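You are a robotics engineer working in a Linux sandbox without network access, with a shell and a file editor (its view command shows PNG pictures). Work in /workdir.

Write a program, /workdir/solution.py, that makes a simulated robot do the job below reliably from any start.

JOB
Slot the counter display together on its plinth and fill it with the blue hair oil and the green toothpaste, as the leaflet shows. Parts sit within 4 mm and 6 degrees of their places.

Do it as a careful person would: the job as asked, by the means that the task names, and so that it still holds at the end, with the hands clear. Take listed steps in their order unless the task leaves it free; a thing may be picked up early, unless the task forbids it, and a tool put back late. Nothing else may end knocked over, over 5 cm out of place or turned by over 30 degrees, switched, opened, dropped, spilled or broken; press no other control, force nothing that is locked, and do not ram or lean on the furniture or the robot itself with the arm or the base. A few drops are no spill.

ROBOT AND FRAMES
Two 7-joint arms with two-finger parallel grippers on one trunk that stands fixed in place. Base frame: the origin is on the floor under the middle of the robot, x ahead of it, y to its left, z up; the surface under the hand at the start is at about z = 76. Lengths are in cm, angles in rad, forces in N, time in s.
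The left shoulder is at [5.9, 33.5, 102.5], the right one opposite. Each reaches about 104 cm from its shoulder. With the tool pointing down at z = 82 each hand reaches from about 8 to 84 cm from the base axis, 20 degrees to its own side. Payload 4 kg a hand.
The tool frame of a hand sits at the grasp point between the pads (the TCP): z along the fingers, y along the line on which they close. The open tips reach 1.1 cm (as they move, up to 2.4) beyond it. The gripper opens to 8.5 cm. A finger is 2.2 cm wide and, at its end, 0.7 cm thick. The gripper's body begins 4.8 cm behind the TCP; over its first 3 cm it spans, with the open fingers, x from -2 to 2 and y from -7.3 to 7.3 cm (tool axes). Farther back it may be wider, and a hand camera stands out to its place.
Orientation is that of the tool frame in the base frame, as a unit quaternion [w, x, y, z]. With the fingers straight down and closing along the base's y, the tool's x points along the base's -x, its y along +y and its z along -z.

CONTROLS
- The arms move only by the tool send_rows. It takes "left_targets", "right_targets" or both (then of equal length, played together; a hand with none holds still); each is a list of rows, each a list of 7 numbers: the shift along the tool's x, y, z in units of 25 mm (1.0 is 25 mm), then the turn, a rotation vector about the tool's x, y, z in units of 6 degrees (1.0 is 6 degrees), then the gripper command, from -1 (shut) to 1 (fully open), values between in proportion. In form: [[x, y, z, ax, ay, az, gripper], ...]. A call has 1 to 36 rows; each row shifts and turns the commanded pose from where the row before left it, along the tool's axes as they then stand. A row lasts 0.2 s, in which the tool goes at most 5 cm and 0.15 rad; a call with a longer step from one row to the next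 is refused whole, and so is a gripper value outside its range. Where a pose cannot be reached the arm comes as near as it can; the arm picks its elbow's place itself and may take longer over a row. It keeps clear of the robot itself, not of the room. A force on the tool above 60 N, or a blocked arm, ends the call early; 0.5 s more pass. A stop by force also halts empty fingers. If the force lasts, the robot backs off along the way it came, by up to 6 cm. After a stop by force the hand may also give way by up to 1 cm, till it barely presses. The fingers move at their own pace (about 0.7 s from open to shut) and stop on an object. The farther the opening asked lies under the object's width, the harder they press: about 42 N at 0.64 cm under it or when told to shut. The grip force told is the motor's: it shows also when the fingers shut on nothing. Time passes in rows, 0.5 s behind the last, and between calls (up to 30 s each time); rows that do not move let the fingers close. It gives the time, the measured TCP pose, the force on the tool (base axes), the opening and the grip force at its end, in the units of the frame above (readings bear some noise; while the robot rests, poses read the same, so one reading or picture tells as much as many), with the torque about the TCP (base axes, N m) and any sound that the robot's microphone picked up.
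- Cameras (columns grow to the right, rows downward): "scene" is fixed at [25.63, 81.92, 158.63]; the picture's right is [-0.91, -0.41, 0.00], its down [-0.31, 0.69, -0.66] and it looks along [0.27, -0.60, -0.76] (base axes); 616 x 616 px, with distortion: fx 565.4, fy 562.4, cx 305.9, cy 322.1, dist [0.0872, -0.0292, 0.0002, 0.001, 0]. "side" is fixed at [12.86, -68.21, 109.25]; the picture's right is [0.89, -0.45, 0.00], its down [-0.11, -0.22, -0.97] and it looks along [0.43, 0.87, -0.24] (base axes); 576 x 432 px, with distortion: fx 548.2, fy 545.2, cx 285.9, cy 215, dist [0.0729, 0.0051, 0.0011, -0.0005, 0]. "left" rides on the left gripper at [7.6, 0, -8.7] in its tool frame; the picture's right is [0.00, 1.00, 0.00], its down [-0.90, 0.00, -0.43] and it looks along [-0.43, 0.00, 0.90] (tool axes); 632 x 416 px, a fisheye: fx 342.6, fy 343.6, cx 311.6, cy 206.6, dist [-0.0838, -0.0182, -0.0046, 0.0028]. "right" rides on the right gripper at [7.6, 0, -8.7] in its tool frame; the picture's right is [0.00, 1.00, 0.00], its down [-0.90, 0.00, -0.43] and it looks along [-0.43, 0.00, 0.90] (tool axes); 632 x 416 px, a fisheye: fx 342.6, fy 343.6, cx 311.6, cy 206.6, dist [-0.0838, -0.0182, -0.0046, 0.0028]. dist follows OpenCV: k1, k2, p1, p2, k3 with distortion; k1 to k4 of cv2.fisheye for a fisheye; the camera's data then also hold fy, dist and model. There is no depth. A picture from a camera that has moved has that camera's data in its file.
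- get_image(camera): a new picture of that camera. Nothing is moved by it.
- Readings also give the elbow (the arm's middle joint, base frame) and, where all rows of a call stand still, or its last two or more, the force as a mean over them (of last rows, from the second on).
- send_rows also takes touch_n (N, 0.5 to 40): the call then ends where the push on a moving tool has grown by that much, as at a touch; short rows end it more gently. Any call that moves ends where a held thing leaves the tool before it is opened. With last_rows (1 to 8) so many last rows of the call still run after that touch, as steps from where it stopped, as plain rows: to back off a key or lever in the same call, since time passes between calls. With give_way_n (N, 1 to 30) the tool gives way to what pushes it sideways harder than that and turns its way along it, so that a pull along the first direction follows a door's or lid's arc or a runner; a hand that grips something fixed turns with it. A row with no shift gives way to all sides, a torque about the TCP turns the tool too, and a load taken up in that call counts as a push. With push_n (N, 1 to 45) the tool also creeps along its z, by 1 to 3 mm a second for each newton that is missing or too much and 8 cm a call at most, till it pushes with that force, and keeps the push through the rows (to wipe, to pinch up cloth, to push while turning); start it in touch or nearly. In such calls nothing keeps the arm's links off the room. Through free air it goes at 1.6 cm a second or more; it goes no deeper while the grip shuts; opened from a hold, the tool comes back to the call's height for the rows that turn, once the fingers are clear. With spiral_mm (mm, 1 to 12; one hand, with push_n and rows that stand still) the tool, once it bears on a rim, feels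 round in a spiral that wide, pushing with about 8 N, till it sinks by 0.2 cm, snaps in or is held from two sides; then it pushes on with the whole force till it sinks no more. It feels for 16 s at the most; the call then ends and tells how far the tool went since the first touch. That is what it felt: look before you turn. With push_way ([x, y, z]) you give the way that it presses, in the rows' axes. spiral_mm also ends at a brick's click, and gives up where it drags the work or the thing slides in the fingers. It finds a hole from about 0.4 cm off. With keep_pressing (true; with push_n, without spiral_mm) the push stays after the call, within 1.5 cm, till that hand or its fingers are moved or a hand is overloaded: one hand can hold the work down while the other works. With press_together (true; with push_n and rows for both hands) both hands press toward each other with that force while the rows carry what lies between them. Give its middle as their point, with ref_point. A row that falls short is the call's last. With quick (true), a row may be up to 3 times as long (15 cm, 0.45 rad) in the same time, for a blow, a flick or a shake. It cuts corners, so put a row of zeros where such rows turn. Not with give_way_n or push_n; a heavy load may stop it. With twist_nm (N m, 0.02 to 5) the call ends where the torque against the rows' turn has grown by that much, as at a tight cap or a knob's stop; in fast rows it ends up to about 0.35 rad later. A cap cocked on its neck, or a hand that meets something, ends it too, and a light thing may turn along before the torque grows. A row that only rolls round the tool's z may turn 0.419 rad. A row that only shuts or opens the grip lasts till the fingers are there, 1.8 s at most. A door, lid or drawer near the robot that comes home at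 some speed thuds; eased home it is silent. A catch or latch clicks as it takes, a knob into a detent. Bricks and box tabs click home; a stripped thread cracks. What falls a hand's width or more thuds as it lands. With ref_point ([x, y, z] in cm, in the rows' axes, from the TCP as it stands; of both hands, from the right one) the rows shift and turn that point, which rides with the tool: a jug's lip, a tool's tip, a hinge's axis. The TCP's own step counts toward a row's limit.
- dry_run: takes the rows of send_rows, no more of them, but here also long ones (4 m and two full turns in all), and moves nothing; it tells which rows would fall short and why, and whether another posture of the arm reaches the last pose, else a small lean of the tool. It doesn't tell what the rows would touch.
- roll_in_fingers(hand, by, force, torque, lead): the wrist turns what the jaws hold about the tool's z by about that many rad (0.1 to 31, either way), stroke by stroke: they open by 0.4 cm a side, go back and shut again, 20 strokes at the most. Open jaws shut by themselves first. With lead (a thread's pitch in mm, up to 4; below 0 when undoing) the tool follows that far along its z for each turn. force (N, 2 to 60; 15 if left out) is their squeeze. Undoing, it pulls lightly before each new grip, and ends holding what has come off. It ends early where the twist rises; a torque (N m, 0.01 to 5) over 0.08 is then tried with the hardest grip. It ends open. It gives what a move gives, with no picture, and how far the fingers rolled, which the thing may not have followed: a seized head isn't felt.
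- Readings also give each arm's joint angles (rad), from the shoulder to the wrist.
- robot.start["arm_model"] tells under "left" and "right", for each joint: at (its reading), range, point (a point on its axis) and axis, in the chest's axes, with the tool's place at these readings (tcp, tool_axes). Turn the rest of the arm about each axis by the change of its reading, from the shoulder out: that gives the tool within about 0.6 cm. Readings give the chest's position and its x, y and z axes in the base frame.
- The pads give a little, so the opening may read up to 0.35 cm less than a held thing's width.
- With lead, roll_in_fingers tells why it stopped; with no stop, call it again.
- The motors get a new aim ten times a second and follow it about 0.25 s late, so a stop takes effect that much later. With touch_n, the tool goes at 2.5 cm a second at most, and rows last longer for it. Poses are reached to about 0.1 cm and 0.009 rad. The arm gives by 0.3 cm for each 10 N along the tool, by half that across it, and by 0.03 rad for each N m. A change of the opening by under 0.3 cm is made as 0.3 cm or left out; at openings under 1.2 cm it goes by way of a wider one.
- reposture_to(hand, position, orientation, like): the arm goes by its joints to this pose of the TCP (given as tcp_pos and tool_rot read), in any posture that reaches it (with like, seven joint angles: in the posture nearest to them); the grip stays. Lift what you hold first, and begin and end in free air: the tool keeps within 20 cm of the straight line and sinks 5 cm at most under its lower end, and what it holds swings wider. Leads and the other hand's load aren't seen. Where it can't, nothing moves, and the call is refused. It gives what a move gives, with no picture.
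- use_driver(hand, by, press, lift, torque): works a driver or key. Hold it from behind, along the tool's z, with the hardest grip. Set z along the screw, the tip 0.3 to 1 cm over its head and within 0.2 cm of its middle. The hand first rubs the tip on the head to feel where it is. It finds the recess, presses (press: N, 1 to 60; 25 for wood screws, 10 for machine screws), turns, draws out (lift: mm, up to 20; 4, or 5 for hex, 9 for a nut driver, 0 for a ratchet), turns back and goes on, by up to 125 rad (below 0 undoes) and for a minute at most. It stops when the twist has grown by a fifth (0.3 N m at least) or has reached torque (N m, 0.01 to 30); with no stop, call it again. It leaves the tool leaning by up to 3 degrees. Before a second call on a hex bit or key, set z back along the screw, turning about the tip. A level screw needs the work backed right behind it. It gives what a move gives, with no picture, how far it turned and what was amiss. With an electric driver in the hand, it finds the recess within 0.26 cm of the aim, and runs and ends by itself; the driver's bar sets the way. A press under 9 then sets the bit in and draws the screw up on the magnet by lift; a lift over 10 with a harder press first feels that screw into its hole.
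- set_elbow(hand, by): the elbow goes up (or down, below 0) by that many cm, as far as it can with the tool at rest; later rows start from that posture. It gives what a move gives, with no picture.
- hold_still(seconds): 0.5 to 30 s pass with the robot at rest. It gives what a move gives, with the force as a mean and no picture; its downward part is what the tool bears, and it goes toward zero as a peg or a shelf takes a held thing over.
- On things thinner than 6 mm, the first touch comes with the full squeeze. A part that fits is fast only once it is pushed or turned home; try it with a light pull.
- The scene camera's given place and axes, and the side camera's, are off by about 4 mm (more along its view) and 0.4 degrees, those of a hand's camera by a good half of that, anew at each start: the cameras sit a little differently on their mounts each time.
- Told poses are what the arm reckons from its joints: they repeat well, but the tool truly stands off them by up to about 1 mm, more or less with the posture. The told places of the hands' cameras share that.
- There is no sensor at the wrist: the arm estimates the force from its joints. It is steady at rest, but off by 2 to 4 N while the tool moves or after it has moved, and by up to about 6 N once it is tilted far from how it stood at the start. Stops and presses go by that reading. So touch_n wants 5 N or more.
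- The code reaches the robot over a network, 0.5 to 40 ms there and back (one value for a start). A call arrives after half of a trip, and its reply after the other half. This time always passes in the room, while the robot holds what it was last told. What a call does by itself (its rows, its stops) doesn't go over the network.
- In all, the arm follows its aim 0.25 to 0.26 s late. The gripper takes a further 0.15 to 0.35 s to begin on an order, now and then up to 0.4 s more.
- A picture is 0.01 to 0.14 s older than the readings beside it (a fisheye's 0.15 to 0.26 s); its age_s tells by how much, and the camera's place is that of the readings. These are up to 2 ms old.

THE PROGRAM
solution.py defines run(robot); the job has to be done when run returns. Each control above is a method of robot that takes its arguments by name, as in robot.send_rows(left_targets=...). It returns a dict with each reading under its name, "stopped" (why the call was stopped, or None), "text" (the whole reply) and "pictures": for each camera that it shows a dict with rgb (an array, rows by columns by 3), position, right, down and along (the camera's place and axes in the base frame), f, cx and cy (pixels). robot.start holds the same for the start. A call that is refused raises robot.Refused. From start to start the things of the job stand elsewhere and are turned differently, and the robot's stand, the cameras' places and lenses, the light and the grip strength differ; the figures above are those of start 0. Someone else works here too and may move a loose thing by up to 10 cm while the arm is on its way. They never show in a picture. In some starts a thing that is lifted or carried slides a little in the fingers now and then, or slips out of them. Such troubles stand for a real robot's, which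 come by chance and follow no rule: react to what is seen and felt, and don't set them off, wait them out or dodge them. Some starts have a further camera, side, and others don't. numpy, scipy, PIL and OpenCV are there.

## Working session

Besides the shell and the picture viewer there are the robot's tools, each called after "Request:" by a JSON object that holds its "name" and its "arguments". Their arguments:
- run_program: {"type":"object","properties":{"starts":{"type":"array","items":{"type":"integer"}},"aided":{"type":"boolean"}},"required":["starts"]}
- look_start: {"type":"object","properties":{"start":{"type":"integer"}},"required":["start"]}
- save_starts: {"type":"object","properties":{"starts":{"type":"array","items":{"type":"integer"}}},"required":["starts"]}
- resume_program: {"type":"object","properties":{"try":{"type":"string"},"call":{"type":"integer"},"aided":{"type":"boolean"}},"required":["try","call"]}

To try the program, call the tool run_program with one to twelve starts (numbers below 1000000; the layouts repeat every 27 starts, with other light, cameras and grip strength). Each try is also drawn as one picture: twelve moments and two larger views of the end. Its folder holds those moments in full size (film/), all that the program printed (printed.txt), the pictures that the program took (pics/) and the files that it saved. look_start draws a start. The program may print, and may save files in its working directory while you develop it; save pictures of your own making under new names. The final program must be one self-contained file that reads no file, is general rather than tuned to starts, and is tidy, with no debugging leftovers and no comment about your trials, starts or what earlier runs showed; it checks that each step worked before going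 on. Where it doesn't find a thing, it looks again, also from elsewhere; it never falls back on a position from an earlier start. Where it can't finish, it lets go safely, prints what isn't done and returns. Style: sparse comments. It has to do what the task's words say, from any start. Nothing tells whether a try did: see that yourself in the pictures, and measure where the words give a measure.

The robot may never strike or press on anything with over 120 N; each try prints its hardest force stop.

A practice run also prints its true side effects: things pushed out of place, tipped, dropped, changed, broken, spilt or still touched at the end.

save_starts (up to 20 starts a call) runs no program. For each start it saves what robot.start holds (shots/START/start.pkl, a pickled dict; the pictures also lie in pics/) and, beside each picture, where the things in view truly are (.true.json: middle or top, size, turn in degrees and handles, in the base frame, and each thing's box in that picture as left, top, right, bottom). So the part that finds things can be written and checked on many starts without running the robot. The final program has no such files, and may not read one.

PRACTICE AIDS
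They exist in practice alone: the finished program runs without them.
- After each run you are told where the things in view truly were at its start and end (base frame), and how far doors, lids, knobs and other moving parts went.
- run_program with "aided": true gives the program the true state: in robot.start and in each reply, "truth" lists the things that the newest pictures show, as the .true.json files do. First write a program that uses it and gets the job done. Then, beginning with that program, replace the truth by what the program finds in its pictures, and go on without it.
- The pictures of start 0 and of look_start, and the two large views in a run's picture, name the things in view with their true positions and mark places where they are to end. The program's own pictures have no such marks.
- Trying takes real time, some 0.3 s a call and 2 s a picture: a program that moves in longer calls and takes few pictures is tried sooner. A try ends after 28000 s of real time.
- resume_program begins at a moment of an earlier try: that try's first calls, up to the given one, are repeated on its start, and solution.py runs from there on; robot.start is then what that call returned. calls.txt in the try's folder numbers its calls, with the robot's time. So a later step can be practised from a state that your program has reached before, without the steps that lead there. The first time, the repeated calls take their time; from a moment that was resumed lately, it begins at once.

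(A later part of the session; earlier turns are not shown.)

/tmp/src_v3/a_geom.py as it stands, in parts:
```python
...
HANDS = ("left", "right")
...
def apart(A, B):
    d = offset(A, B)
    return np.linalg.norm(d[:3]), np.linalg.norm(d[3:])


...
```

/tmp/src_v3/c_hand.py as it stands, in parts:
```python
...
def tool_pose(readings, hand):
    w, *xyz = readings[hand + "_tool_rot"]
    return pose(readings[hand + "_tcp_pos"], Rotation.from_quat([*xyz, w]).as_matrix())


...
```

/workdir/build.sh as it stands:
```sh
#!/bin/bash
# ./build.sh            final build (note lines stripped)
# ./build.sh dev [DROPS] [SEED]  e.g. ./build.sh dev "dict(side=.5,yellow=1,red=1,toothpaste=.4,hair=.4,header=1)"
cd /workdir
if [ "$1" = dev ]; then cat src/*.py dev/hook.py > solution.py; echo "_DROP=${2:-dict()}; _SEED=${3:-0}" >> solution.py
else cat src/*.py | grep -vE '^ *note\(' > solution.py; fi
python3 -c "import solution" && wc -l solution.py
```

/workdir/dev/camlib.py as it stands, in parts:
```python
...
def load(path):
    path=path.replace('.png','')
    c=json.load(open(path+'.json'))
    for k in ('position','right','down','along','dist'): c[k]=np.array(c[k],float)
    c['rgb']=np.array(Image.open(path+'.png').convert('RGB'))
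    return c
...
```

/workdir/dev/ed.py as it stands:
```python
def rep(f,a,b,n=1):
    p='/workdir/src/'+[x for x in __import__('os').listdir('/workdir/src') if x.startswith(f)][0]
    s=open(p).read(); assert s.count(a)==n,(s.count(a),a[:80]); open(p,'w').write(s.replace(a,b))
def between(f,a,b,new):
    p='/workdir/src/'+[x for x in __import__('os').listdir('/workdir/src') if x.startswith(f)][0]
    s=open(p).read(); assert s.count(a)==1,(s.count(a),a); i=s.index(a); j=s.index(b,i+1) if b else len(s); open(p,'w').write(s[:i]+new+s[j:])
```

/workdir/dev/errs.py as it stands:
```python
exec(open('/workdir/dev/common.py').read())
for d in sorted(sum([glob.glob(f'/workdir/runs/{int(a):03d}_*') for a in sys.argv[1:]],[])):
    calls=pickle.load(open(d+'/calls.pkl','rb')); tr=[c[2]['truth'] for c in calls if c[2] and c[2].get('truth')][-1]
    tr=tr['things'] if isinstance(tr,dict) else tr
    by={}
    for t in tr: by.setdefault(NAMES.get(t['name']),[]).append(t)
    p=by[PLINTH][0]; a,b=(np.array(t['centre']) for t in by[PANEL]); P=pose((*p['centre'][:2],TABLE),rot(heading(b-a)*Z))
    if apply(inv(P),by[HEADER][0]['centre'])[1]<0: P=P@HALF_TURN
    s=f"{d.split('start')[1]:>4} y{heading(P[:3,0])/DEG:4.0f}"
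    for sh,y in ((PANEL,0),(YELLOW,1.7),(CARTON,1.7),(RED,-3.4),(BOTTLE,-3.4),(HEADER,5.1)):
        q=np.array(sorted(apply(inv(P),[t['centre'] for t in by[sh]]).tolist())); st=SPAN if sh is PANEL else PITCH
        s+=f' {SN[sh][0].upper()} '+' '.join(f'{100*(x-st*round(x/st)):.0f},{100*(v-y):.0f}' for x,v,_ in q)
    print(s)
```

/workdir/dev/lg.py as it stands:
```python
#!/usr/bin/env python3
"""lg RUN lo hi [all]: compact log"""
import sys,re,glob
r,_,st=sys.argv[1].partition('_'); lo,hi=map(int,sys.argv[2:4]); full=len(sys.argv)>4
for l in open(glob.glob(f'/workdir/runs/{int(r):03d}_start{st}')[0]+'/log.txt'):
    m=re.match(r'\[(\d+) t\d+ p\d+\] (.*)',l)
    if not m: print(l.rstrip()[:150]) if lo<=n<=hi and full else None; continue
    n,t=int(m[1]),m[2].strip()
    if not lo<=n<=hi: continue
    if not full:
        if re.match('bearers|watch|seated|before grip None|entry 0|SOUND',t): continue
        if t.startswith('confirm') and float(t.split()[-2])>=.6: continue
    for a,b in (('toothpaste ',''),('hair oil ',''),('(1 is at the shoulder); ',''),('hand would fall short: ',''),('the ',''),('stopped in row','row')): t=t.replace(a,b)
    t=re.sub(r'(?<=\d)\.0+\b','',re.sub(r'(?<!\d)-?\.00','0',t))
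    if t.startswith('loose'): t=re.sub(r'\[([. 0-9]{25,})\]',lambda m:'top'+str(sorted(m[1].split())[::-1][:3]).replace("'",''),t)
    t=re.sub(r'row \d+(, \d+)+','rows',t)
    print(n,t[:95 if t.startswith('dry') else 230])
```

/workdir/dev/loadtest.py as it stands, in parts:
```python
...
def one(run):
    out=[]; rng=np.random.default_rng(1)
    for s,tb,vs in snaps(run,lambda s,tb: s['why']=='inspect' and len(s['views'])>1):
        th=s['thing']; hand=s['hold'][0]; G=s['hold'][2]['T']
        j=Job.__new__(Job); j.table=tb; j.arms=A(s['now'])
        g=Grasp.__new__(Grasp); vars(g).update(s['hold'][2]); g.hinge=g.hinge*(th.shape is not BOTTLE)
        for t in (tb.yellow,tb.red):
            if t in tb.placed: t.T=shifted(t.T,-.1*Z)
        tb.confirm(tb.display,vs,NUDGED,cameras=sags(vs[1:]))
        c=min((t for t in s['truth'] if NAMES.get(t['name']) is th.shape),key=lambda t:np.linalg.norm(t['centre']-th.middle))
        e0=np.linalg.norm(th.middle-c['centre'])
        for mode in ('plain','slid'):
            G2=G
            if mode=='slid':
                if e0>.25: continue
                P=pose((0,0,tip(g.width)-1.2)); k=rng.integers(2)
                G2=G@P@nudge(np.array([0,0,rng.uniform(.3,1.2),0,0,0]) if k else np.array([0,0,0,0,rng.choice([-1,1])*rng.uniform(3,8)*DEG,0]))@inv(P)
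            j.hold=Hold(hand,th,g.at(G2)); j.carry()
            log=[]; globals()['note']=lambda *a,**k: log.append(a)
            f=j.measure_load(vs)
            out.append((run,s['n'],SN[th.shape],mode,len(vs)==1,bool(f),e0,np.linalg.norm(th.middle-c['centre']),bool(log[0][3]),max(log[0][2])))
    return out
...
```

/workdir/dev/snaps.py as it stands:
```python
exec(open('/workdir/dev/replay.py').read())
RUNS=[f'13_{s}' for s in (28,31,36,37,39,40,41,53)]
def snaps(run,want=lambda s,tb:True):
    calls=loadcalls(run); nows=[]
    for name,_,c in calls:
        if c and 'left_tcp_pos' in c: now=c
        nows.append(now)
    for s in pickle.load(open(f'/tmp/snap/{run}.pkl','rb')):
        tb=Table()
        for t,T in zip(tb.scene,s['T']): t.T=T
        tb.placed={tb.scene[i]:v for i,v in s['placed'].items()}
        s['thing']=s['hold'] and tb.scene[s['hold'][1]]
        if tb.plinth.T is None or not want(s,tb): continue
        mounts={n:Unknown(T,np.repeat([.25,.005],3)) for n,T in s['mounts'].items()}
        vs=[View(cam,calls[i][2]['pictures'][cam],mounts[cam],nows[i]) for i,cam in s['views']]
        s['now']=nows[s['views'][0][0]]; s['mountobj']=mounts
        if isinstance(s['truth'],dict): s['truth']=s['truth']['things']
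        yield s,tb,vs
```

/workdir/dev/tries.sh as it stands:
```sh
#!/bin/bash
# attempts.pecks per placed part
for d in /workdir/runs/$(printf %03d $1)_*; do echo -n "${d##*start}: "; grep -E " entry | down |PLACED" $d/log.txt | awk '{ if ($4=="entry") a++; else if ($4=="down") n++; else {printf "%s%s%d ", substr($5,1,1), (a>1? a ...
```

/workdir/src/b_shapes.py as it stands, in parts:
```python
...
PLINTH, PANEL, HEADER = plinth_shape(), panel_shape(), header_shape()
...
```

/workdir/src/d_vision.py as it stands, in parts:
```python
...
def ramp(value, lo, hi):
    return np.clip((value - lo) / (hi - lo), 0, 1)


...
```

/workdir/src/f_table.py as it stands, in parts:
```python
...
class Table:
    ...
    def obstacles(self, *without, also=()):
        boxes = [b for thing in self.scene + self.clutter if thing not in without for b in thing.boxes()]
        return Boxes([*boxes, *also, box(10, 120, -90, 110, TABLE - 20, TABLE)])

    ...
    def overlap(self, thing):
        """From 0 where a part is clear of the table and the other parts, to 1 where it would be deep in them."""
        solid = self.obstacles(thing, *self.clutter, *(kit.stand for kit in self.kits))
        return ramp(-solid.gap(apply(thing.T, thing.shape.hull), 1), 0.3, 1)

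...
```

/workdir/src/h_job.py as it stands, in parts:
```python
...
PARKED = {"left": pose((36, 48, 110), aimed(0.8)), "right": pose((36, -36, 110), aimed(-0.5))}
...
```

```bash
cd /workdir && cat > /tmp/e.py <<'E'
exec(open('/workdir/dev/ed.py').read())
rep('f','''        solid = self.obstacles(thing, *self.clutter, *(kit.stand for kit in self.kits))
        return ramp(''','''        hollow = [kit.stand for kit in self.kits] + [self.plinth] * (thing.shape is PANEL)
        solid = self.obstacles(thing, *self.clutter, *hollow)
        return ramp(''')
E
python3 /tmp/e.py; export OMP_NUM_THREADS=1 OPENBLAS_NUM_THREADS=1; sed -i "s/and len(s\['views'\])>1/and len(s['views'])>1 and SN[s['thing'].shape] in (sys.argv[1:] or SN.values())/" dev/loadtest.py; time python3 dev/loadtest.py panel 2>&1 | sed 's/np.float64//g'; ./build.sh dev
```

```text
plain multi panel 54 notfound 0 wide 8 err [0.12 0.16 0.28] minback [0.81 0.84 0.9 ] []
slid multi panel 50 notfound 0 wide 14 err [0.12 0.18 0.32] minback [0.75 0.82 0.88] []
1923 solution.py
real	1m29.940s
user	2m46.734s
sys	0m1.818s
```

Request:
{"name": "run_program", "arguments": {"starts": [39,37,31,41], "aided": true}}

```text
start 39: the program ran to its end; ended at 1000 s after 682 calls; force stops 0; side effects: none; picture: runs/015_start39/film.png
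truly, at the start (base frame, cm): display plinth middle [54.9, 23.9, 77.1], turned -86.0 degrees; blue side panel middle [52.9, 50.7, 84.8], turned -87.0 degrees; blue side panel middle [53.3, 42.7, 84.8], turned -87.0 degrees; red shelf middle [41.0, -6.7, 77.8], turned -90.0 degrees; yellow shelf middle [48.6, -6.6, 77.8], turned -90.0 degrees; header card middle [36.7, 54.4, 80.2], turned -87.0 degrees; blue hair oil bottle middle [56.8, 2.5, 81.8], turned -92.0 degrees; green toothpaste carton middle [62.8, 2.4, 82.1], turned -92.0 degrees; blue hair oil bottle middle [56.7, -2.3, 81.8], turned -92.0 degrees; green toothpaste carton middle [62.7, -2.4, 82.1], turned -92.0 degrees; blue hair oil bottle middle [56.6, -7.1, 81.8], turned -92.0 degrees; green toothpaste carton middle [62.6, -7.2, 82.1], turned -92.0 degrees; blue hair oil bottle middle [56.5, -11.9, 81.8], turned -92.0 degrees; green toothpaste carton middle [62.5, -12.0, 82.1], turned -92.0 degrees; blue hair oil bottle middle [56.3, -16.7, 81.8], turned -92.0 degrees; green toothpaste carton middle [62.3, -16.8, 82.1], turned -92.0 degrees
truly, at the end (base frame, cm): display plinth middle [54.8, 23.9, 77.1], turned -86.0 degrees; blue side panel middle [54.2, 34.6, 84.8], turned -86.0 degrees; blue side panel middle [55.5, 13.1, 84.8], turned -87.0 degrees; red shelf middle [51.6, 23.6, 81.4], turned -86.0 degrees; yellow shelf middle [56.6, 23.9, 83.4], turned -87.0 degrees; header card middle [59.9, 24.2, 92.8], turned -86.0 degrees; blue hair oil bottle middle [51.1, 31.2, 83.4], turned -87.0 degrees; green toothpaste carton middle [56.0, 31.4, 83.7], turned -87.0 degrees; blue hair oil bottle middle [51.4, 27.3, 83.4], turned -86.0 degrees; green toothpaste carton middle [56.4, 27.7, 83.7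], turned -86.0 degrees; blue hair oil bottle middle [51.6, 23.6, 83.4], turned -86.0 degrees; green toothpaste carton middle [56.5, 24.0, 83.7], turned -86.0 degrees; blue hair oil bottle middle [51.7, 19.8, 83.4], turned -87.0 degrees; green toothpaste carton middle [56.9, 20.2, 83.7], turned -87.0 degrees; blue hair oil bottle middle [52.0, 16.1, 83.4], turned -86.0 degrees; green toothpaste carton middle [57.0, 16.5, 83.7], turned -87.0 degrees
placed 15 worst [.30 1.00]

start 37: the program ran to its end; ended at 1027 s after 683 calls; force stops 0; side effects: none; picture: runs/015_start37/film.png
truly, at the start (base frame, cm): display plinth middle [59.1, 14.3, 77.1], turned -70.0 degrees; blue side panel middle [60.6, 50.5, 84.8], turned -58.0 degrees; blue side panel middle [64.8, 43.7, 84.8], turned -58.0 degrees; red shelf middle [50.6, -19.1, 77.8], turned -88.0 degrees; yellow shelf middle [58.1, -18.8, 77.8], turned -88.0 degrees; header card middle [45.9, 47.1, 80.2], turned -85.0 degrees; blue hair oil bottle middle [66.7, -6.4, 81.8], turned -90.0 degrees; green toothpaste carton middle [72.7, -6.5, 82.1], turned -90.0 degrees; blue hair oil bottle middle [66.7, -11.2, 81.8], turned -90.0 degrees; green toothpaste carton middle [72.7, -11.3, 82.1], turned -90.0 degrees; blue hair oil bottle middle [66.7, -16.0, 81.8], turned -90.0 degrees; green toothpaste carton middle [72.7, -16.1, 82.1], turned -90.0 degrees; blue hair oil bottle middle [66.6, -20.8, 81.8], turned -90.0 degrees; green toothpaste carton middle [72.6, -20.9, 82.1], turned -90.0 degrees; blue hair oil bottle middle [66.6, -25.6, 81.8], turned -90.0 degrees; green toothpaste carton middle [72.6, -25.7, 82.1], turned -90.0 degrees
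truly, at the end (base frame, cm): display plinth middle [59.1, 14.3, 77.1], turned -70.0 degrees; blue side panel middle [55.4, 24.4, 84.8], turned -70.0 degrees; blue side panel middle [62.7, 4.1, 84.8], turned -70.0 degrees; red shelf middle [55.9, 13.2, 81.4], turned -70.0 degrees; yellow shelf middle [60.6, 14.8, 83.4], turned -70.0 degrees; header card middle [63.8, 16.0, 92.8], turned -70.0 degrees; blue hair oil bottle middle [53.3, 20.3, 83.4], turned -71.0 degrees; green toothpaste carton middle [58.1, 22.1, 83.7], turned -70.0 degrees; blue hair oil bottle middle [54.7, 16.9, 83.4], turned -70.0 degrees; green toothpaste carton middle [59.3, 18.5, 83.7], turned -70.0 degrees; blue hair oil bottle middle [55.9, 13.2, 83.4], turned -71.0 degrees; green toothpaste carton middle [60.5, 14.9, 83.7], turned -70.0 degrees; blue hair oil bottle middle [57.2, 9.6, 83.4], turned -71.0 degrees; green toothpaste carton middle [61.8, 11.3, 83.7], turned -70.0 degrees; blue hair oil bottle middle [58.4, 6.1, 83.4], turned -71.0 degrees; green toothpaste carton middle [63.1, 7.7, 83.7], turned -71.0 degrees
placed 15 worst [.22 1.00]

start 31: the program ran to its end; ended at 1065 s after 705 calls; force stops 0; side effects: none; picture: runs/015_start31/film.png
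truly, at the start (base frame, cm): display plinth middle [47.9, 27.2, 77.1], turned -169.0 degrees; blue side panel middle [52.9, 59.8, 84.8], turned -81.0 degrees; blue side panel middle [54.2, 51.9, 84.8], turned -81.0 degrees; red shelf middle [40.3, 0.1, 77.8], turned -85.0 degrees; yellow shelf middle [47.9, 0.7, 77.8], turned -85.0 degrees; header card middle [40.5, 55.8, 80.2], turned -87.0 degrees; blue hair oil bottle middle [57.5, 9.2, 81.8], turned -79.0 degrees; green toothpaste carton middle [63.4, 10.4, 82.1], turned -79.0 degrees; blue hair oil bottle middle [58.5, 4.5, 81.8], turned -79.0 degrees; green toothpaste carton middle [64.4, 5.7, 82.1], turned -79.0 degrees; blue hair oil bottle middle [59.4, -0.2, 81.8], turned -79.0 degrees; green toothpaste carton middle [65.3, 1.0, 82.1], turned -79.0 degrees; blue hair oil bottle middle [60.4, -4.9, 81.8], turned -79.0 degrees; green toothpaste carton middle [66.3, -3.7, 82.1], turned -79.0 degrees; blue hair oil bottle middle [61.3, -9.6, 81.8], turned -79.0 degrees; green toothpaste carton middle [67.2, -8.4, 82.1], turned -79.0 degrees
truly, at the end (base frame, cm): display plinth middle [47.9, 27.2, 77.1], turned -169.0 degrees; blue side panel middle [58.5, 29.2, 84.8], turned 11.0 degrees; blue side panel middle [37.3, 25.2, 84.8], turned 11.0 degrees; red shelf middle [48.6, 23.9, 81.4], turned 11.0 degrees; yellow shelf middle [47.6, 28.8, 83.4], turned 11.0 degrees; header card middle [47.0, 32.2, 92.8], turned -169.0 degrees; blue hair oil bottle middle [56.0, 25.2, 83.4], turned 11.0 degrees; green toothpaste carton middle [55.1, 30.3, 83.7], turned -169.0 degrees; blue hair oil bottle middle [52.4, 24.5, 83.4], turned 11.0 degrees; green toothpaste carton middle [51.3, 29.5, 83.7], turned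 11.0 degrees; blue hair oil bottle middle [48.6, 23.8, 83.4], turned 11.0 degrees; green toothpaste carton middle [47.7, 28.9, 83.7], turned -169.0 degrees; blue hair oil bottle middle [44.9, 23.1, 83.4], turned 11.0 degrees; green toothpaste carton middle [44.0, 28.2, 83.7], turned -169.0 degrees; blue hair oil bottle middle [41.2, 22.4, 83.4], turned 11.0 degrees; green toothpaste carton middle [40.2, 27.4, 83.7], turned -169.0 degrees
placed 15 worst [.16 .00]

start 41: the program ran to its end; ended at 1097 s after 693 calls; force stops 0; side effects: none; picture: runs/015_start41/film.png
truly, at the start (base frame, cm): display plinth middle [45.4, 21.5, 77.1], turned 28.0 degrees; blue side panel middle [51.6, 56.3, 84.8], turned -73.0 degrees; blue side panel middle [53.9, 48.7, 84.8], turned -73.0 degrees; red shelf middle [42.5, -7.0, 77.8], turned -83.0 degrees; yellow shelf middle [50.1, -6.1, 77.8], turned -83.0 degrees; header card middle [38.2, 52.1, 80.2], turned -76.0 degrees; blue hair oil bottle middle [60.2, 2.5, 81.8], turned -89.0 degrees; green toothpaste carton middle [66.2, 2.6, 82.1], turned -89.0 degrees; blue hair oil bottle middle [60.3, -2.3, 81.8], turned -89.0 degrees; green toothpaste carton middle [66.3, -2.2, 82.1], turned -89.0 degrees; blue hair oil bottle middle [60.4, -7.1, 81.8], turned -89.0 degrees; green toothpaste carton middle [66.4, -7.0, 82.1], turned -89.0 degrees; blue hair oil bottle middle [60.5, -11.9, 81.8], turned -89.0 degrees; green toothpaste carton middle [66.5, -11.8, 82.1], turned -89.0 degrees; blue hair oil bottle middle [60.7, -16.7, 81.8], turned -89.0 degrees; green toothpaste carton middle [66.7, -16.6, 82.1], turned -89.0 degrees
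truly, at the end (base frame, cm): display plinth middle [45.4, 21.5, 77.1], turned 28.0 degrees; blue side panel middle [54.9, 26.6, 84.8], turned -152.0 degrees; blue side panel middle [35.9, 16.4, 84.8], turned -152.0 degrees; red shelf middle [43.8, 24.4, 81.4], turned -152.0 degrees; yellow shelf middle [46.1, 20.0, 83.4], turned -152.0 degrees; header card middle [47.9, 17.0, 92.8], turned -152.0 degrees; blue hair oil bottle middle [50.5, 27.9, 83.4], turned -152.0 degrees; green toothpaste carton middle [52.8, 23.6, 83.7], turned -152.0 degrees; blue hair oil bottle middle [47.1, 26.2, 83.4], turned -152.0 degrees; green toothpaste carton middle [49.4, 21.8, 83.7], turned -152.0 degrees; green toothpaste carton middle [46.2, 20.0, 83.7], turned -152.0 degrees; blue hair oil bottle middle [40.4, 22.6, 83.4], turned 28.0 degrees; green toothpaste carton middle [42.8, 18.2, 83.7], turned -152.0 degrees; blue hair oil bottle middle [37.1, 20.8, 83.4], turned 28.0 degrees; green toothpaste carton middle [39.3, 16.3, 83.7], turned 28.0 degrees; header holder middle [38.2, 52.1, 77.1], turned -76.0 degrees
truly, parts that move: spray bottle trigger turns from 0 (shut) to 20 (open) degrees: -0 at the start, -0 to -0 on the way, -0 at the end
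placed 15 worst [3.90 .00]
```

```bash
cd /workdir && python3 dev/errs.py 15; dev/tries.sh 15; ls runs/015_start41/pics | tail -5; python3 - <<'E'
from PIL import Image
import glob,numpy as np
fs=sorted(glob.glob('/workdir/runs/015_start41/pics/*.png'))[-3:]
Image.fromarray(np.hstack([np.array(Image.open(f).convert('RGB'))[::-1,::-1][:416,100:540] for f in fs])).save('/tmp/o.png')
E
```

```text
  31 y  11 P 1,0 -1,0 Y 0,-7 C 7,-8 15,1 12,1 -3,-7 5,1 R 8,3 B 13,-7 9,-7 6,-7 12,-9 -1,-7 H 4,-2
  37 y -70 P 4,-6 2,-6 Y 4,-12 C -8,-0 -8,-9 -9,-18 -6,-17 -4,-17 R -5,2 B -1,-3 -14,14 -5,2 -2,2 -12,-3 H -1,-10
  39 y -87 P 8,5 2,5 Y 11,10 C 19,-5 10,13 0,0 2,17 -8,5 R 11,19 B 9,15 20,21 11,19 11,6 2,13 H 1,1
  41 y-152 P 2,-0 -2,0 Y 9,-5 C 9,-5 13,-7 0,-0 5,-2 23,-0 R 4,9 B 8,17 8,6 9,7 4,9 H -7,5
31: s1 s1 y1 r3 t1 t1 t1 t1 t1 h1 h1 h1 h1 h1 h1 
37: s1 s1 y3 r1 t1 t1 t1 t1 t1 h1 h1 h1 h1 h1 h1 
39: s1 s1 y2 r1 t1 t1 t1 t1 t1 h1 h1 h1 h1 h1 h1 
41: s1 s1 y1 r1 t1 t1 t1 t1 t1 h2x6 h1 h1 h1 h1 h1 
737_left.png
741_left.json
741_left.png
745_left.json
745_left.png
```

View /tmp/o.png

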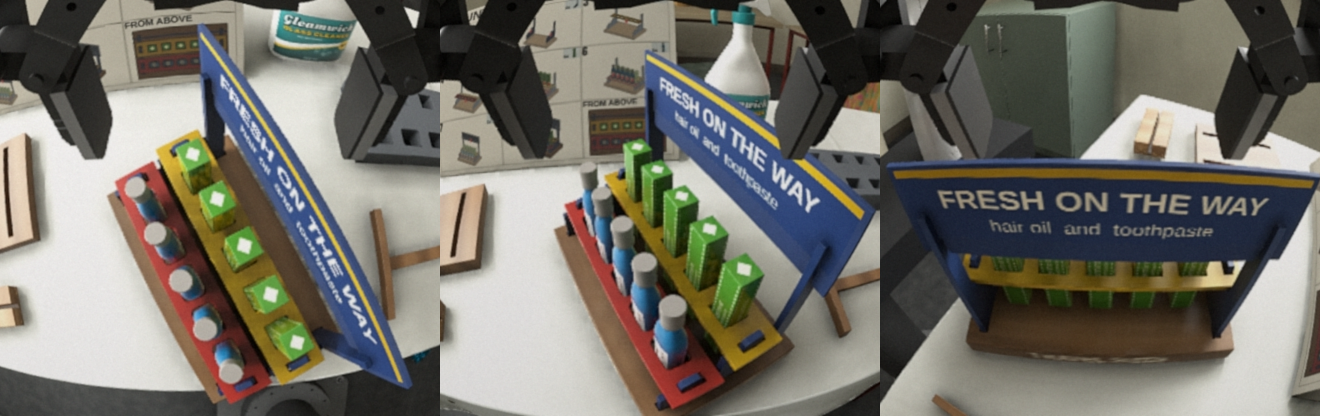

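View /workdir/runs/015_start41/film.png

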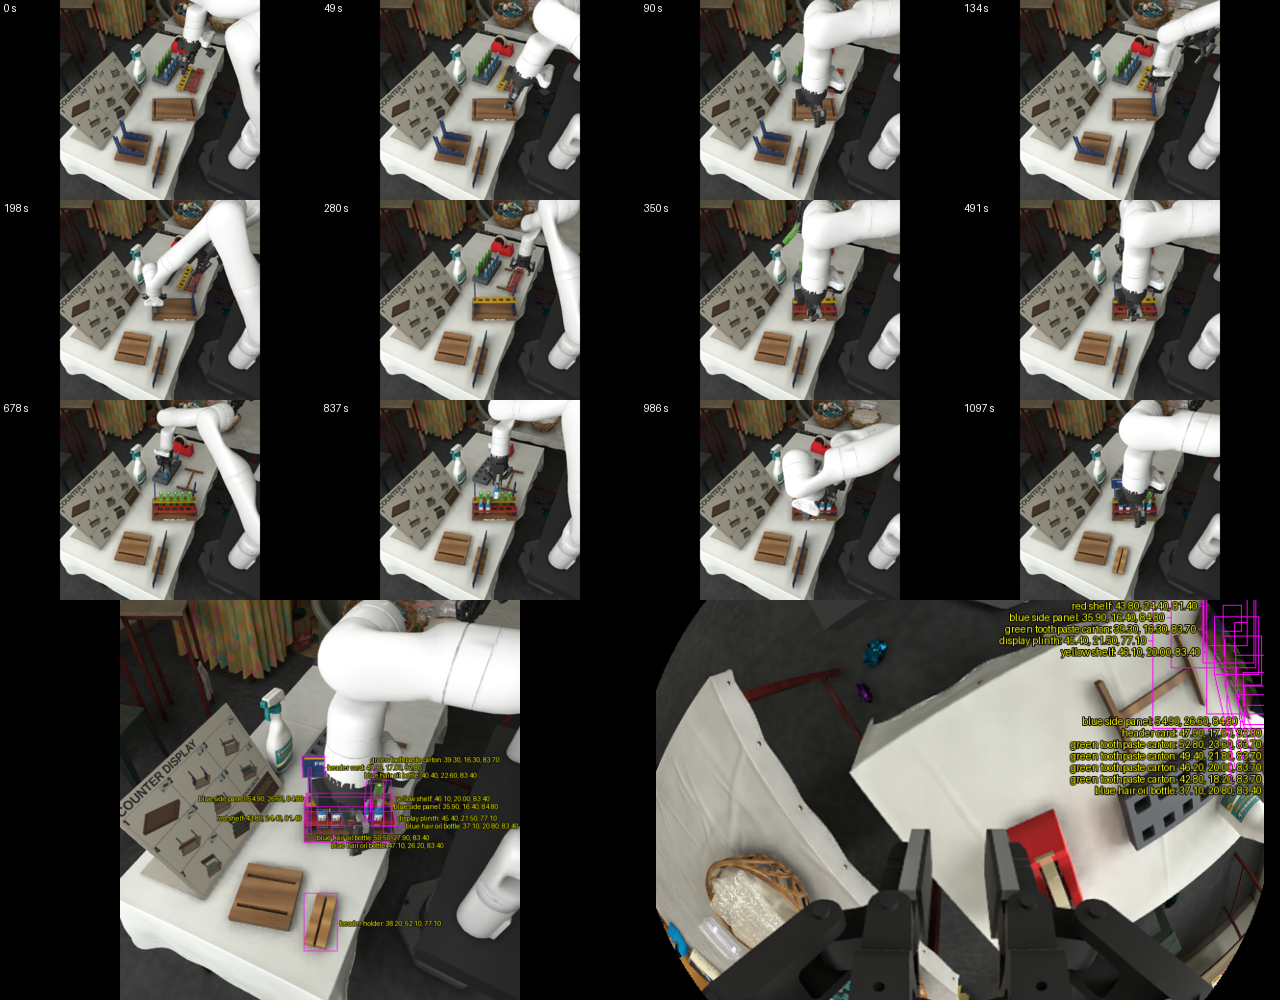

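```bash
cd /workdir && rm -rf /tmp/src_v4 && cp -r src /tmp/src_v4 && ./build.sh dev "dict(toothpaste=.4,hair=.3)" 1
```

```text
1923 solution.py
```

Request:
{"name": "run_program", "arguments": {"starts": [17,20,21,22], "aided": true}}

```text
start 17: the program ran to its end; ended at 1289 s after 786 calls; force stops 0; side effects: none; picture: runs/016_start17/film.png
truly, at the start (base frame, cm): display plinth middle [44.0, 23.3, 77.1], turned 93.0 degrees; blue side panel middle [51.3, 53.8, 84.8], turned -88.0 degrees; blue side panel middle [51.6, 45.8, 84.8], turned -88.0 degrees; red shelf middle [40.2, -4.8, 77.8], turned -81.0 degrees; yellow shelf middle [47.7, -3.6, 77.8], turned -81.0 degrees; header card middle [39.0, 51.7, 80.2], turned -93.0 degrees; blue hair oil bottle middle [58.2, 8.6, 81.8], turned -81.0 degrees; green toothpaste carton middle [64.2, 9.5, 82.1], turned -81.0 degrees; blue hair oil bottle middle [58.9, 3.8, 81.8], turned -81.0 degrees; green toothpaste carton middle [64.9, 4.7, 82.1], turned -81.0 degrees; blue hair oil bottle middle [59.7, -0.9, 81.8], turned -81.0 degrees; green toothpaste carton middle [65.6, 0.0, 82.1], turned -81.0 degrees; blue hair oil bottle middle [60.4, -5.7, 81.8], turned -81.0 degrees; green toothpaste carton middle [66.3, -4.8, 82.1], turned -81.0 degrees; blue hair oil bottle middle [61.1, -10.4, 81.8], turned -81.0 degrees; green toothpaste carton middle [67.0, -9.5, 82.1], turned -81.0 degrees
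truly, at the end (base frame, cm): display plinth middle [44.0, 23.3, 77.1], turned 93.0 degrees; blue side panel middle [55.3, 26.2, 84.3], turned 173.0 degrees; blue side panel middle [44.7, 12.6, 84.9], turned -87.0 degrees; red shelf middle [40.2, -4.8, 77.8], turned -81.0 degrees; yellow shelf middle [47.7, -3.6, 77.8], turned -81.0 degrees; header card middle [39.0, 51.7, 80.2], turned -93.0 degrees; blue hair oil bottle middle [58.2, 8.6, 81.8], turned -81.0 degrees; green toothpaste carton middle [64.2, 9.5, 82.1], turned -81.0 degrees; blue hair oil bottle middle [58.9, 3.8, 81.8], turned -81.0 degrees; green toothpaste carton middle [64.9, 4.7, 82.1], turned -81.0 degrees; blue hair oil bottle middle [59.7, -0.9, 81.8], turned -81.0 degrees; green toothpaste carton middle [65.6, 0.0, 82.1], turned -81.0 degrees; blue hair oil bottle middle [60.4, -5.7, 81.8], turned -81.0 degrees; green toothpaste carton middle [66.3, -4.8, 82.1], turned -81.0 degrees; blue hair oil bottle middle [61.1, -10.4, 81.8], turned -81.0 degrees; green toothpaste carton middle [67.0, -9.5, 82.1], turned -81.0 degrees
Stopped: too many setbacks. Not in place: side panel, yellow shelf, red shelf, toothpaste carton, toothpaste carton, toothpaste carton, toothpaste carton, toothpaste carton, hair oil bottle, hair oil bottle, hair oil bottle, hair oil bottle, hair oil bottle, header card.
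placed 1 worst [.17 .00]

start 20: the program ran to its end; ended at 1218 s after 1085 calls; force stops 0; side effects: none; picture: runs/016_start20/film.png
truly, at the start (base frame, cm): display plinth middle [46.8, 15.1, 77.1], turned -88.0 degrees; blue side panel middle [55.8, 43.8, 84.8], turned -61.0 degrees; blue side panel middle [59.6, 36.8, 84.8], turned -61.0 degrees; red shelf middle [46.4, -17.0, 77.8], turned -88.0 degrees; yellow shelf middle [54.0, -16.7, 77.8], turned -88.0 degrees; header card middle [41.4, 46.7, 80.2], turned -78.0 degrees; blue hair oil bottle middle [61.9, 1.2, 81.8], turned -85.0 degrees; green toothpaste carton middle [67.8, 1.7, 82.1], turned -85.0 degrees; blue hair oil bottle middle [62.3, -3.6, 81.8], turned -85.0 degrees; green toothpaste carton middle [68.3, -3.0, 82.1], turned -85.0 degrees; blue hair oil bottle middle [62.8, -8.4, 81.8], turned -85.0 degrees; green toothpaste carton middle [68.7, -7.8, 82.1], turned -85.0 degrees; blue hair oil bottle middle [63.2, -13.2, 81.8], turned -85.0 degrees; green toothpaste carton middle [69.2, -12.6, 82.1], turned -85.0 degrees; blue hair oil bottle middle [63.7, -17.9, 81.8], turned -85.0 degrees; green toothpaste carton middle [69.7, -17.4, 82.1], turned -85.0 degrees
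truly, at the end (base frame, cm): display plinth middle [46.8, 15.1, 77.1], turned -88.0 degrees; blue side panel middle [46.4, 25.9, 84.8], turned -88.0 degrees; blue side panel middle [47.1, 4.3, 84.8], turned -88.0 degrees; red shelf middle [43.4, 15.1, 81.4], turned -88.0 degrees; yellow shelf middle [48.5, 15.1, 83.4], turned -88.0 degrees; header card middle [41.4, 46.7, 80.2], turned -78.0 degrees; blue hair oil bottle middle [61.9, 1.2, 81.8], turned -85.0 degrees; green toothpaste carton middle [48.2, 22.7, 83.7], turned -88.0 degrees; blue hair oil bottle middle [62.3, -3.6, 81.8], turned -85.0 degrees; green toothpaste carton middle [48.3, 19.0, 83.7], turned -88.0 degrees; blue hair oil bottle middle [62.8, -8.4, 81.8], turned -85.0 degrees; green toothpaste carton middle [58.8, 22.5, 76.9], turned 176.0 degrees; blue hair oil bottle middle [63.2, -13.2, 81.8], turned -85.0 degrees; green toothpaste carton middle [69.2, -12.6, 82.1], turned -85.0 degrees; blue hair oil bottle middle [63.7, -17.9, 81.8], turned -85.0 degrees; green toothpaste carton middle [69.7, -17.4, 82.1], turned -85.0 degrees
433: the toothpaste carton slipped out of the fingers
Stopped: too many setbacks. Not in place: toothpaste carton, toothpaste carton, toothpaste carton, hair oil bottle, hair oil bottle, hair oil bottle, hair oil bottle, hair oil bottle, header card.
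placed 6 worst [.13 .00]

start 21: the program ran to its end; ended at 1814 s after 1075 calls; force stops 0; side effects: none; picture: runs/016_start21/film.png
truly, at the start (base frame, cm): display plinth middle [46.0, 23.5, 77.1], turned 11.0 degrees; blue side panel middle [53.7, 53.7, 84.8], turned -73.0 degrees; blue side panel middle [56.1, 46.0, 84.8], turned -73.0 degrees; red shelf middle [40.8, -7.1, 77.8], turned -76.0 degrees; yellow shelf middle [48.2, -5.3, 77.8], turned -76.0 degrees; header card middle [40.3, 50.4, 80.2], turned -101.0 degrees; blue hair oil bottle middle [59.2, 1.9, 81.8], turned -92.0 degrees; green toothpaste carton middle [65.2, 1.7, 82.1], turned -92.0 degrees; blue hair oil bottle middle [59.0, -2.9, 81.8], turned -92.0 degrees; green toothpaste carton middle [65.0, -3.1, 82.1], turned -92.0 degrees; blue hair oil bottle middle [58.8, -7.7, 81.8], turned -92.0 degrees; green toothpaste carton middle [64.8, -7.9, 82.1], turned -92.0 degrees; blue hair oil bottle middle [58.6, -12.5, 81.8], turned -92.0 degrees; green toothpaste carton middle [64.6, -12.7, 82.1], turned -92.0 degrees; blue hair oil bottle middle [58.4, -17.3, 81.8], turned -92.0 degrees; green toothpaste carton middle [64.4, -17.5, 82.1], turned -92.0 degrees
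truly, at the end (base frame, cm): display plinth middle [46.0, 23.5, 77.1], turned 11.0 degrees; blue side panel middle [56.6, 25.6, 84.8], turned 11.0 degrees; blue side panel middle [35.4, 21.5, 84.8], turned 11.0 degrees; red shelf middle [46.6, 20.2, 81.4], turned 11.0 degrees; yellow shelf middle [45.7, 25.1, 83.4], turned 11.0 degrees; header card middle [45.1, 28.6, 92.8], turned -169.0 degrees; blue hair oil bottle middle [54.1, 21.5, 83.4], turned 11.0 degrees; green toothpaste carton middle [38.2, 23.7, 83.7], turned 10.0 degrees; blue hair oil bottle middle [50.4, 20.8, 83.4], turned 11.0 degrees; green toothpaste carton middle [53.2, 26.5, 83.7], turned -169.0 degrees; blue hair oil bottle middle [46.7, 20.2, 83.4], turned 11.0 degrees; green toothpaste carton middle [49.4, 25.8, 83.7], turned -170.0 degrees; blue hair oil bottle middle [43.0, 19.5, 83.4], turned 12.0 degrees; green toothpaste carton middle [45.8, 25.2, 83.7], turned 10.0 degrees; blue hair oil bottle middle [39.1, 18.7, 83.4], turned 11.0 degrees; green toothpaste carton middle [42.0, 24.4, 83.7], turned 10.0 degrees
223: the toothpaste carton slipped out of the fingers
263: the toothpaste carton slipped out of the fingers
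337: the toothpaste carton slipped out of the fingers
433: the toothpaste carton slipped out of the fingers
543: no arm can bring the toothpaste carton to its place
584: the toothpaste carton slipped out of the fingers
624: the fingers did not get hold of the toothpaste carton
666: the toothpaste carton slipped out of the fingers
869: the hair oil bottle slipped out of the fingers
placed 15 worst [.14 1.00]

start 22: the program ran to its end; ended at 1656 s after 1018 calls; force stops 0; side effects: none; picture: runs/016_start22/film.png
truly, at the start (base frame, cm): display plinth middle [49.5, 14.4, 77.1], turned 2.0 degrees; blue side panel middle [54.8, 42.7, 84.8], turned -100.0 degrees; blue side panel middle [53.4, 34.9, 84.8], turned -100.0 degrees; red shelf middle [39.7, -15.1, 77.8], turned -78.0 degrees; yellow shelf middle [47.1, -13.5, 77.8], turned -78.0 degrees; header card middle [37.6, 40.4, 80.2], turned -91.0 degrees; blue hair oil bottle middle [61.2, -12.4, 81.8], turned -98.0 degrees; green toothpaste carton middle [67.2, -13.2, 82.1], turned -98.0 degrees; blue hair oil bottle middle [60.6, -17.1, 81.8], turned -98.0 degrees; green toothpaste carton middle [66.5, -18.0, 82.1], turned -98.0 degrees; blue hair oil bottle middle [59.9, -21.9, 81.8], turned -98.0 degrees; green toothpaste carton middle [65.9, -22.7, 82.1], turned -98.0 degrees; blue hair oil bottle middle [59.3, -26.6, 81.8], turned -98.0 degrees; green toothpaste carton middle [65.2, -27.5, 82.1], turned -98.0 degrees; blue hair oil bottle middle [58.6, -31.4, 81.8], turned -98.0 degrees; green toothpaste carton middle [64.6, -32.2, 82.1], turned -98.0 degrees
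truly, at the end (base frame, cm): display plinth middle [49.5, 14.4, 77.1], turned 2.0 degrees; blue side panel middle [60.3, 14.8, 84.8], turned 2.0 degrees; blue side panel middle [38.7, 14.1, 84.8], turned 2.0 degrees; red shelf middle [49.6, 11.0, 81.4], turned 1.0 degrees; yellow shelf middle [49.5, 16.1, 83.4], turned 1.0 degrees; header card middle [49.4, 19.5, 92.8], turned -178.0 degrees; blue hair oil bottle middle [57.2, 11.2, 83.4], turned 2.0 degrees; green toothpaste carton middle [57.0, 16.3, 83.7], turned -179.0 degrees; blue hair oil bottle middle [53.4, 11.1, 83.4], turned -179.0 degrees; green toothpaste carton middle [53.2, 16.1, 83.7], turned -179.0 degrees; blue hair oil bottle middle [49.6, 11.0, 83.4], turned 1.0 degrees; green toothpaste carton middle [49.4, 16.0, 83.7], turned 1.0 degrees; blue hair oil bottle middle [45.8, 10.8, 83.4], turned -179.0 degrees; green toothpaste carton middle [45.7, 16.0, 83.7], turned -179.0 degrees; blue hair oil bottle middle [42.1, 10.9, 83.4], turned 1.0 degrees; green toothpaste carton middle [42.0, 15.9, 83.7], turned 1.0 degrees
347: the toothpaste carton slipped out of the fingers
550: the hair oil bottle slipped out of the fingers
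693: the hair oil bottle slipped out of the fingers
786: the hair oil bottle is not where it was
886: the hair oil bottle did not stay in its place
placed 15 worst [.19 1.00]
```

```bash
cd /workdir && python3 dev/lg.py 16_17 78 135 all | grep -v "bearers" | cut -c1-170 | head -30; echo; python3 dev/lg.py 16_20 425 640 all | grep -v "bearers\|confirm\|before grip" | cut -c1-170 | head -44
```

```text
78 confirm plinth 1 <-.01 .06 .01|-0 0 0.2> .83 213.33
78 load <-.03 0 .02|-0.1 0 0.2> [.84 .82] [.76] | T 44.7 12.5 84.9 y-87 t1 d[-.05 .12 -.10] 0.1
78 seated? <-.01 -.08 -.05|-0.1 0.2 -0.4>
83 confirm side panel 1 <-.01 .09 -.01|-0.1 -0 0.1> .90 270.83
83 PLACED side panel 1 | T 44.7 12.6 84.9 y-87 t0 d[.01 .11 -.07] 0.2
87 plan side panel left -1 7.48 [0 5.10 13.50] [0 0 -1] 339.90 True
88 dry left rows (row 28: joint 1, 7 at its end short by 0.5 cm and 0.192 rad; another posture of 
89 plan side panel left -1 7.52 [0 5.10 13.50] [0 .14 -.99] 338.17 True
90 dry left rows (row 28: joint 1, 7 at its end short by 0.5 cm and 0.192 rad; another posture of 
91 plan side panel left -1 7.82 [0 5.10 13.50] [0 .28 -.96] 336.17 True
92 dry left rows (row 28: joint 1, 7 at its end short by 0.5 cm and 0.192 rad; another posture of 
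92 plan side panel left None 2.34 [0 5.10 11.40] [0 0 -1] 249.89 False
92 plan side panel left None 2.34 [0 5.10 11.40] [0 0 -1] 69.89 False
93 plan side panel left None 2.34 [0 5.10 12.80] [0 0 -1] 249.90 True
99 confirm side panels 2 <.06 -.03 -.02|-0 0.1 -0> .97 126.43
99 confirm side panel 1 <-.01 -.01 -.01|0 0.1 -0> .97 126.39
102 before grip None <-.04 .04 -.04|-0 0.2 -0.2> | T 51.3 53.9 84.8 y-88 t0 d[-.02 -.01 .14] 0
104 gripped 1.79 38.90 [-1.10 -1.80 -.30] | T 51.3 53.9 84.9 y-88 t0 d[-.02 -.01 .04] 0
105 meet right [0 4.40 6] [0 -1 0] False [45.14 3.05 103.44] [.18 -.71 -.68] [.18 .71 -.68]
106 dry left rows (row 4: joint 1 at its end short by 1.9 cm and 0.017 rad; another posture of arm 
107 dry left rows (row 4: joint 1 at its end short by 2 cm and 0.017 rad; another posture of arm re
108 dry left rows (row 4: joint 1 at its end short by 1.2 cm and 0 rad; anoth
109 dry left rows (row 4: joint 1 at its end short by 3.9 cm and 0.017 r
109 travel left [45.14 3.05 103.44] no clear way
109 meet right [0 4.40 6] [0 -1 0] False [43.93 2.40 103.44] [.46 -.56 -.68] [-.13 .72 -.68]
110 dry left rows (row 4: joint 1 at its end short by 1.9 cm and 0.017 rad; another posture of arm 
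111 dry left rows (row 4: joint 1 at its end short by 2 cm and 0.017 rad; another posture of arm re
112 dry left rows (row 4: joint 1 at its end short by 1.2 cm and 0 rad; anot
113 dry left rows (row 4: joint 1 at its end short by 3.9 cm and
113 travel left [43.93 2.40 103.44] no clear way

426 gripped 1.89 5 [.20 .50 .50] | T 68.8 -7.8 82.1 y-85 t0 d[-.01 -.01 .02] 0.5
427 meet left [0 0 3.40] [0 -1 0] False [38.72 -2.17 96.36] [-.12 .71 -.70] [-.12 -.71 -.70]
430 SOUND thud
432 FORCED DROP carton 12 20
432 travel right [38.72 -2.17 96.36] dropped
433 TROUBLE carton slipped out of fingers
448 spot [57 -4.50 79.50]
454 spot [57 -4.50 79.50]
454 loose [57 -4.50 79.50] [.73] [.86 .86 .86] | T 54.9 -3.7 78.8 y-24 t71 d[.02 .06 -.09] -4.1 myt109
454 print [0 0 0 0 0 0 0 0] | T 54.9 -3.7 78.8 y-24 t71 d[.02 .06 -.09] -4.1 myt71
457 dry left rows (row 9: joint 1 at its end short by 1.9 cm and 0.052 rad; another posture of arm
458 dry left rows (row 10: joint 1 at its end short by 5.9 cm and 0.14 rad; another posture of ar
459 dry left rows (row 19: joint 1, 7 at its end short by 0.5 cm and 0.035 rad; another posture of 
460 dry left rows (row 18: joint 1 at its end short by 1.4 cm and 0.122 rad; another posture
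460 travel left [55.23 -3.81 91.21] no clear way
461 dry left rows (row 9: joint 1 at its end short by 1.9 cm and 0.052 rad; another posture of arm
462 dry left rows (row 10: joint 1 at its end short by 5.9 cm and 0.14 rad; another posture of ar
463 dry left rows (row 19: joint 1, 7 at its end short by 0.5 cm and 0.035 rad; another posture of 
464 dry left rows (row 18: joint 1 at its end short by 1.4 cm and 0.122 rad; another posture
464 travel left [55.23 -3.81 91.21] no clear way
465 dry left rows (row 9: joint 1 at its end short by 1.9 cm and 0.052 rad; another posture of arm
466 dry left rows (row 10: joint 1 at its end short by 5.9 cm and 0.14 rad; another posture of ar
467 dry left rows (row 19: joint 1, 7 at its end short by 0.5 cm and 0.035 rad; another posture of 
468 dry left rows (row 18: joint 1 at its end short by 1.4 cm and 0.122 rad; another posture
468 travel left [55.23 -3.81 91.21] no clear way
469 dry left rows (row 9: joint 1 at its end short by 1.6 cm and 0.052 rad; another posture of arm
470 dry left rows (row 10: joint 1 at its end short by 5.7 cm and 0.175 rad; another posture of a
471 dry left rows (row 17: joint 1 at its end short by 0.7 cm and 0.052 rad; another posture
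472 dry left rows (row 17: joint 1 at its end short by 0.5 cm and 0.035 rad; another post
472 travel left [55.17 -3.89 91.21] no clear way
473 dry left rows (row 9: joint 1 at its end short by 1.6 cm and 0.052 rad; another posture of arm
474 dry left rows (row 10: joint 1 at its end short by 5.7 cm and 0.175 rad; another posture of a
475 dry left rows (row 17: joint 1 at its end short by 0.7 cm and 0.052 rad; another posture
476 dry left rows (row 17: joint 1 at its end short by 0.5 cm and 0.035 rad; another post
476 travel left [55.17 -3.89 91.21] no clear way
477 dry left rows (row 9: joint 1 at its end short by 1.6 cm and 0.052 rad; another posture of arm
478 dry left rows (row 10: joint 1 at its end short by 5.7 cm and 0.175 rad; another posture of a
479 dry left rows (row 17: joint 1 at its end short by 0.7 cm and 0.052 rad; another posture
480 dry left rows (row 17: joint 1 at its end short by 0.5 cm and 0.035 rad; another post
480 travel left [55.17 -3.89 91.21] no clear way
481 dry left rows (row 17: joint 1 at its end short by 2.8 cm and 0.209 rad; another posture of t
482 dry left rows (row 17: joint 1 at its end short by 2.4 cm and 0.175 rad; another posture
483 dry left rows (row 19: joint 1 at its end short by 1.4 cm and 0.052 rad; another posture of arm
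484 dry left rows (row 9: joint 1 at its end short by 1.6 cm and 0.052 rad; another posture of arm
```

```bash
cd /workdir && cat > /tmp/v.py <<'E'
exec(open('/workdir/dev/common.py').read())
np.set_printoptions(precision=2)
first=True
for d in ['runs/016_start17','runs/016_start20','runs/016_start21','runs/015_start41']:
    calls=[c for c in pickle.load(open(d+'/calls.pkl','rb')) if c[2] is not None]
    if first:
        first=False
        for h in HANDS:
            m=calls[0][2]['arm_model'][h]; print(h,m if h=='left' else [j['range'] for j in m['joints']])
    for h in HANDS:
        out=[];last=-9
        for n,(name,k,c) in enumerate(calls):
            if h+'_targets' in k and name=='send_rows' and apart(tool_pose(c,h),PARKED[h])[0]<1 or n==0:
                q=c[h+'_joint angles']; out.append(f"{n}:{q[0]:.2f},{q[1]:.2f},{q[2]:.2f}")
        print(d[-10:],h,' '.join(out[:14]))
calls=[c for c in pickle.load(open('runs/016_start17/calls.pkl','rb')) if c[2] is not None]
for n,(name,k,c) in enumerate(calls[:125]):
    if 'left_targets' in k and name=='send_rows' and len(k['left_targets'])>4: print(n,len(k['left_targets']),np.array(c['left_tcp_pos']).round(),np.array(c['left_joint angles']),np.array(c['left_elbow']).round())
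print(calls[106][2]['text'])
E
python3 /tmp/v.py
```

```text
left {'at': [-0.62396, 0.47019, -1.19991, 1.43518, 0.43755, 1.52926, 2.58623], 'range': [[-3.05433, 3.05433], [-2.19911, 2.19911], [-3.05433, 3.05433], [0.03491, 2.53073], [-3.05433, 3.05433], [-2.04204, 2.04204], [-3.05433, 3.05433]], 'point': [[6.0, 33.0, -12.84], [5.69, 33.44, 0.0], [13.05, 39.52, 18.75], [20.49, 44.6, 37.78], [37.89, 33.12, 37.17], [46.88, 27.53, 36.72], [46.87, 27.54, 19.98]], 'axis': [[0.0, 0.0, -1.0], [-0.5843, 0.8116, 0.0], [0.3677, 0.2647, 0.8915], [0.4626, 0.7795, -0.4223], [0.849, -0.5267, -0.0422], [0.5272, 0.8498, 0.0012], [0.0001, 0.0013, -1.0]], 'slides': [False, False, False, False, False, False, False], 'tcp': [46.87, 27.55, 5.77], 'tool_axes': [[-1.0, -0.0001, -0.0001], [-0.0001, 1.0, 0.0013], [0.0001, 0.0013, -1.0]]}Traceback (most recent call last):
  File "/tmp/v.py", line 9, in <module>
    m=calls[0][2]['arm_model'][h]; print(h,m if h=='left' else [j['range'] for j in m['joints']])
                                                                                    ~^^^^^^^^^^
KeyError: 'joints'
```

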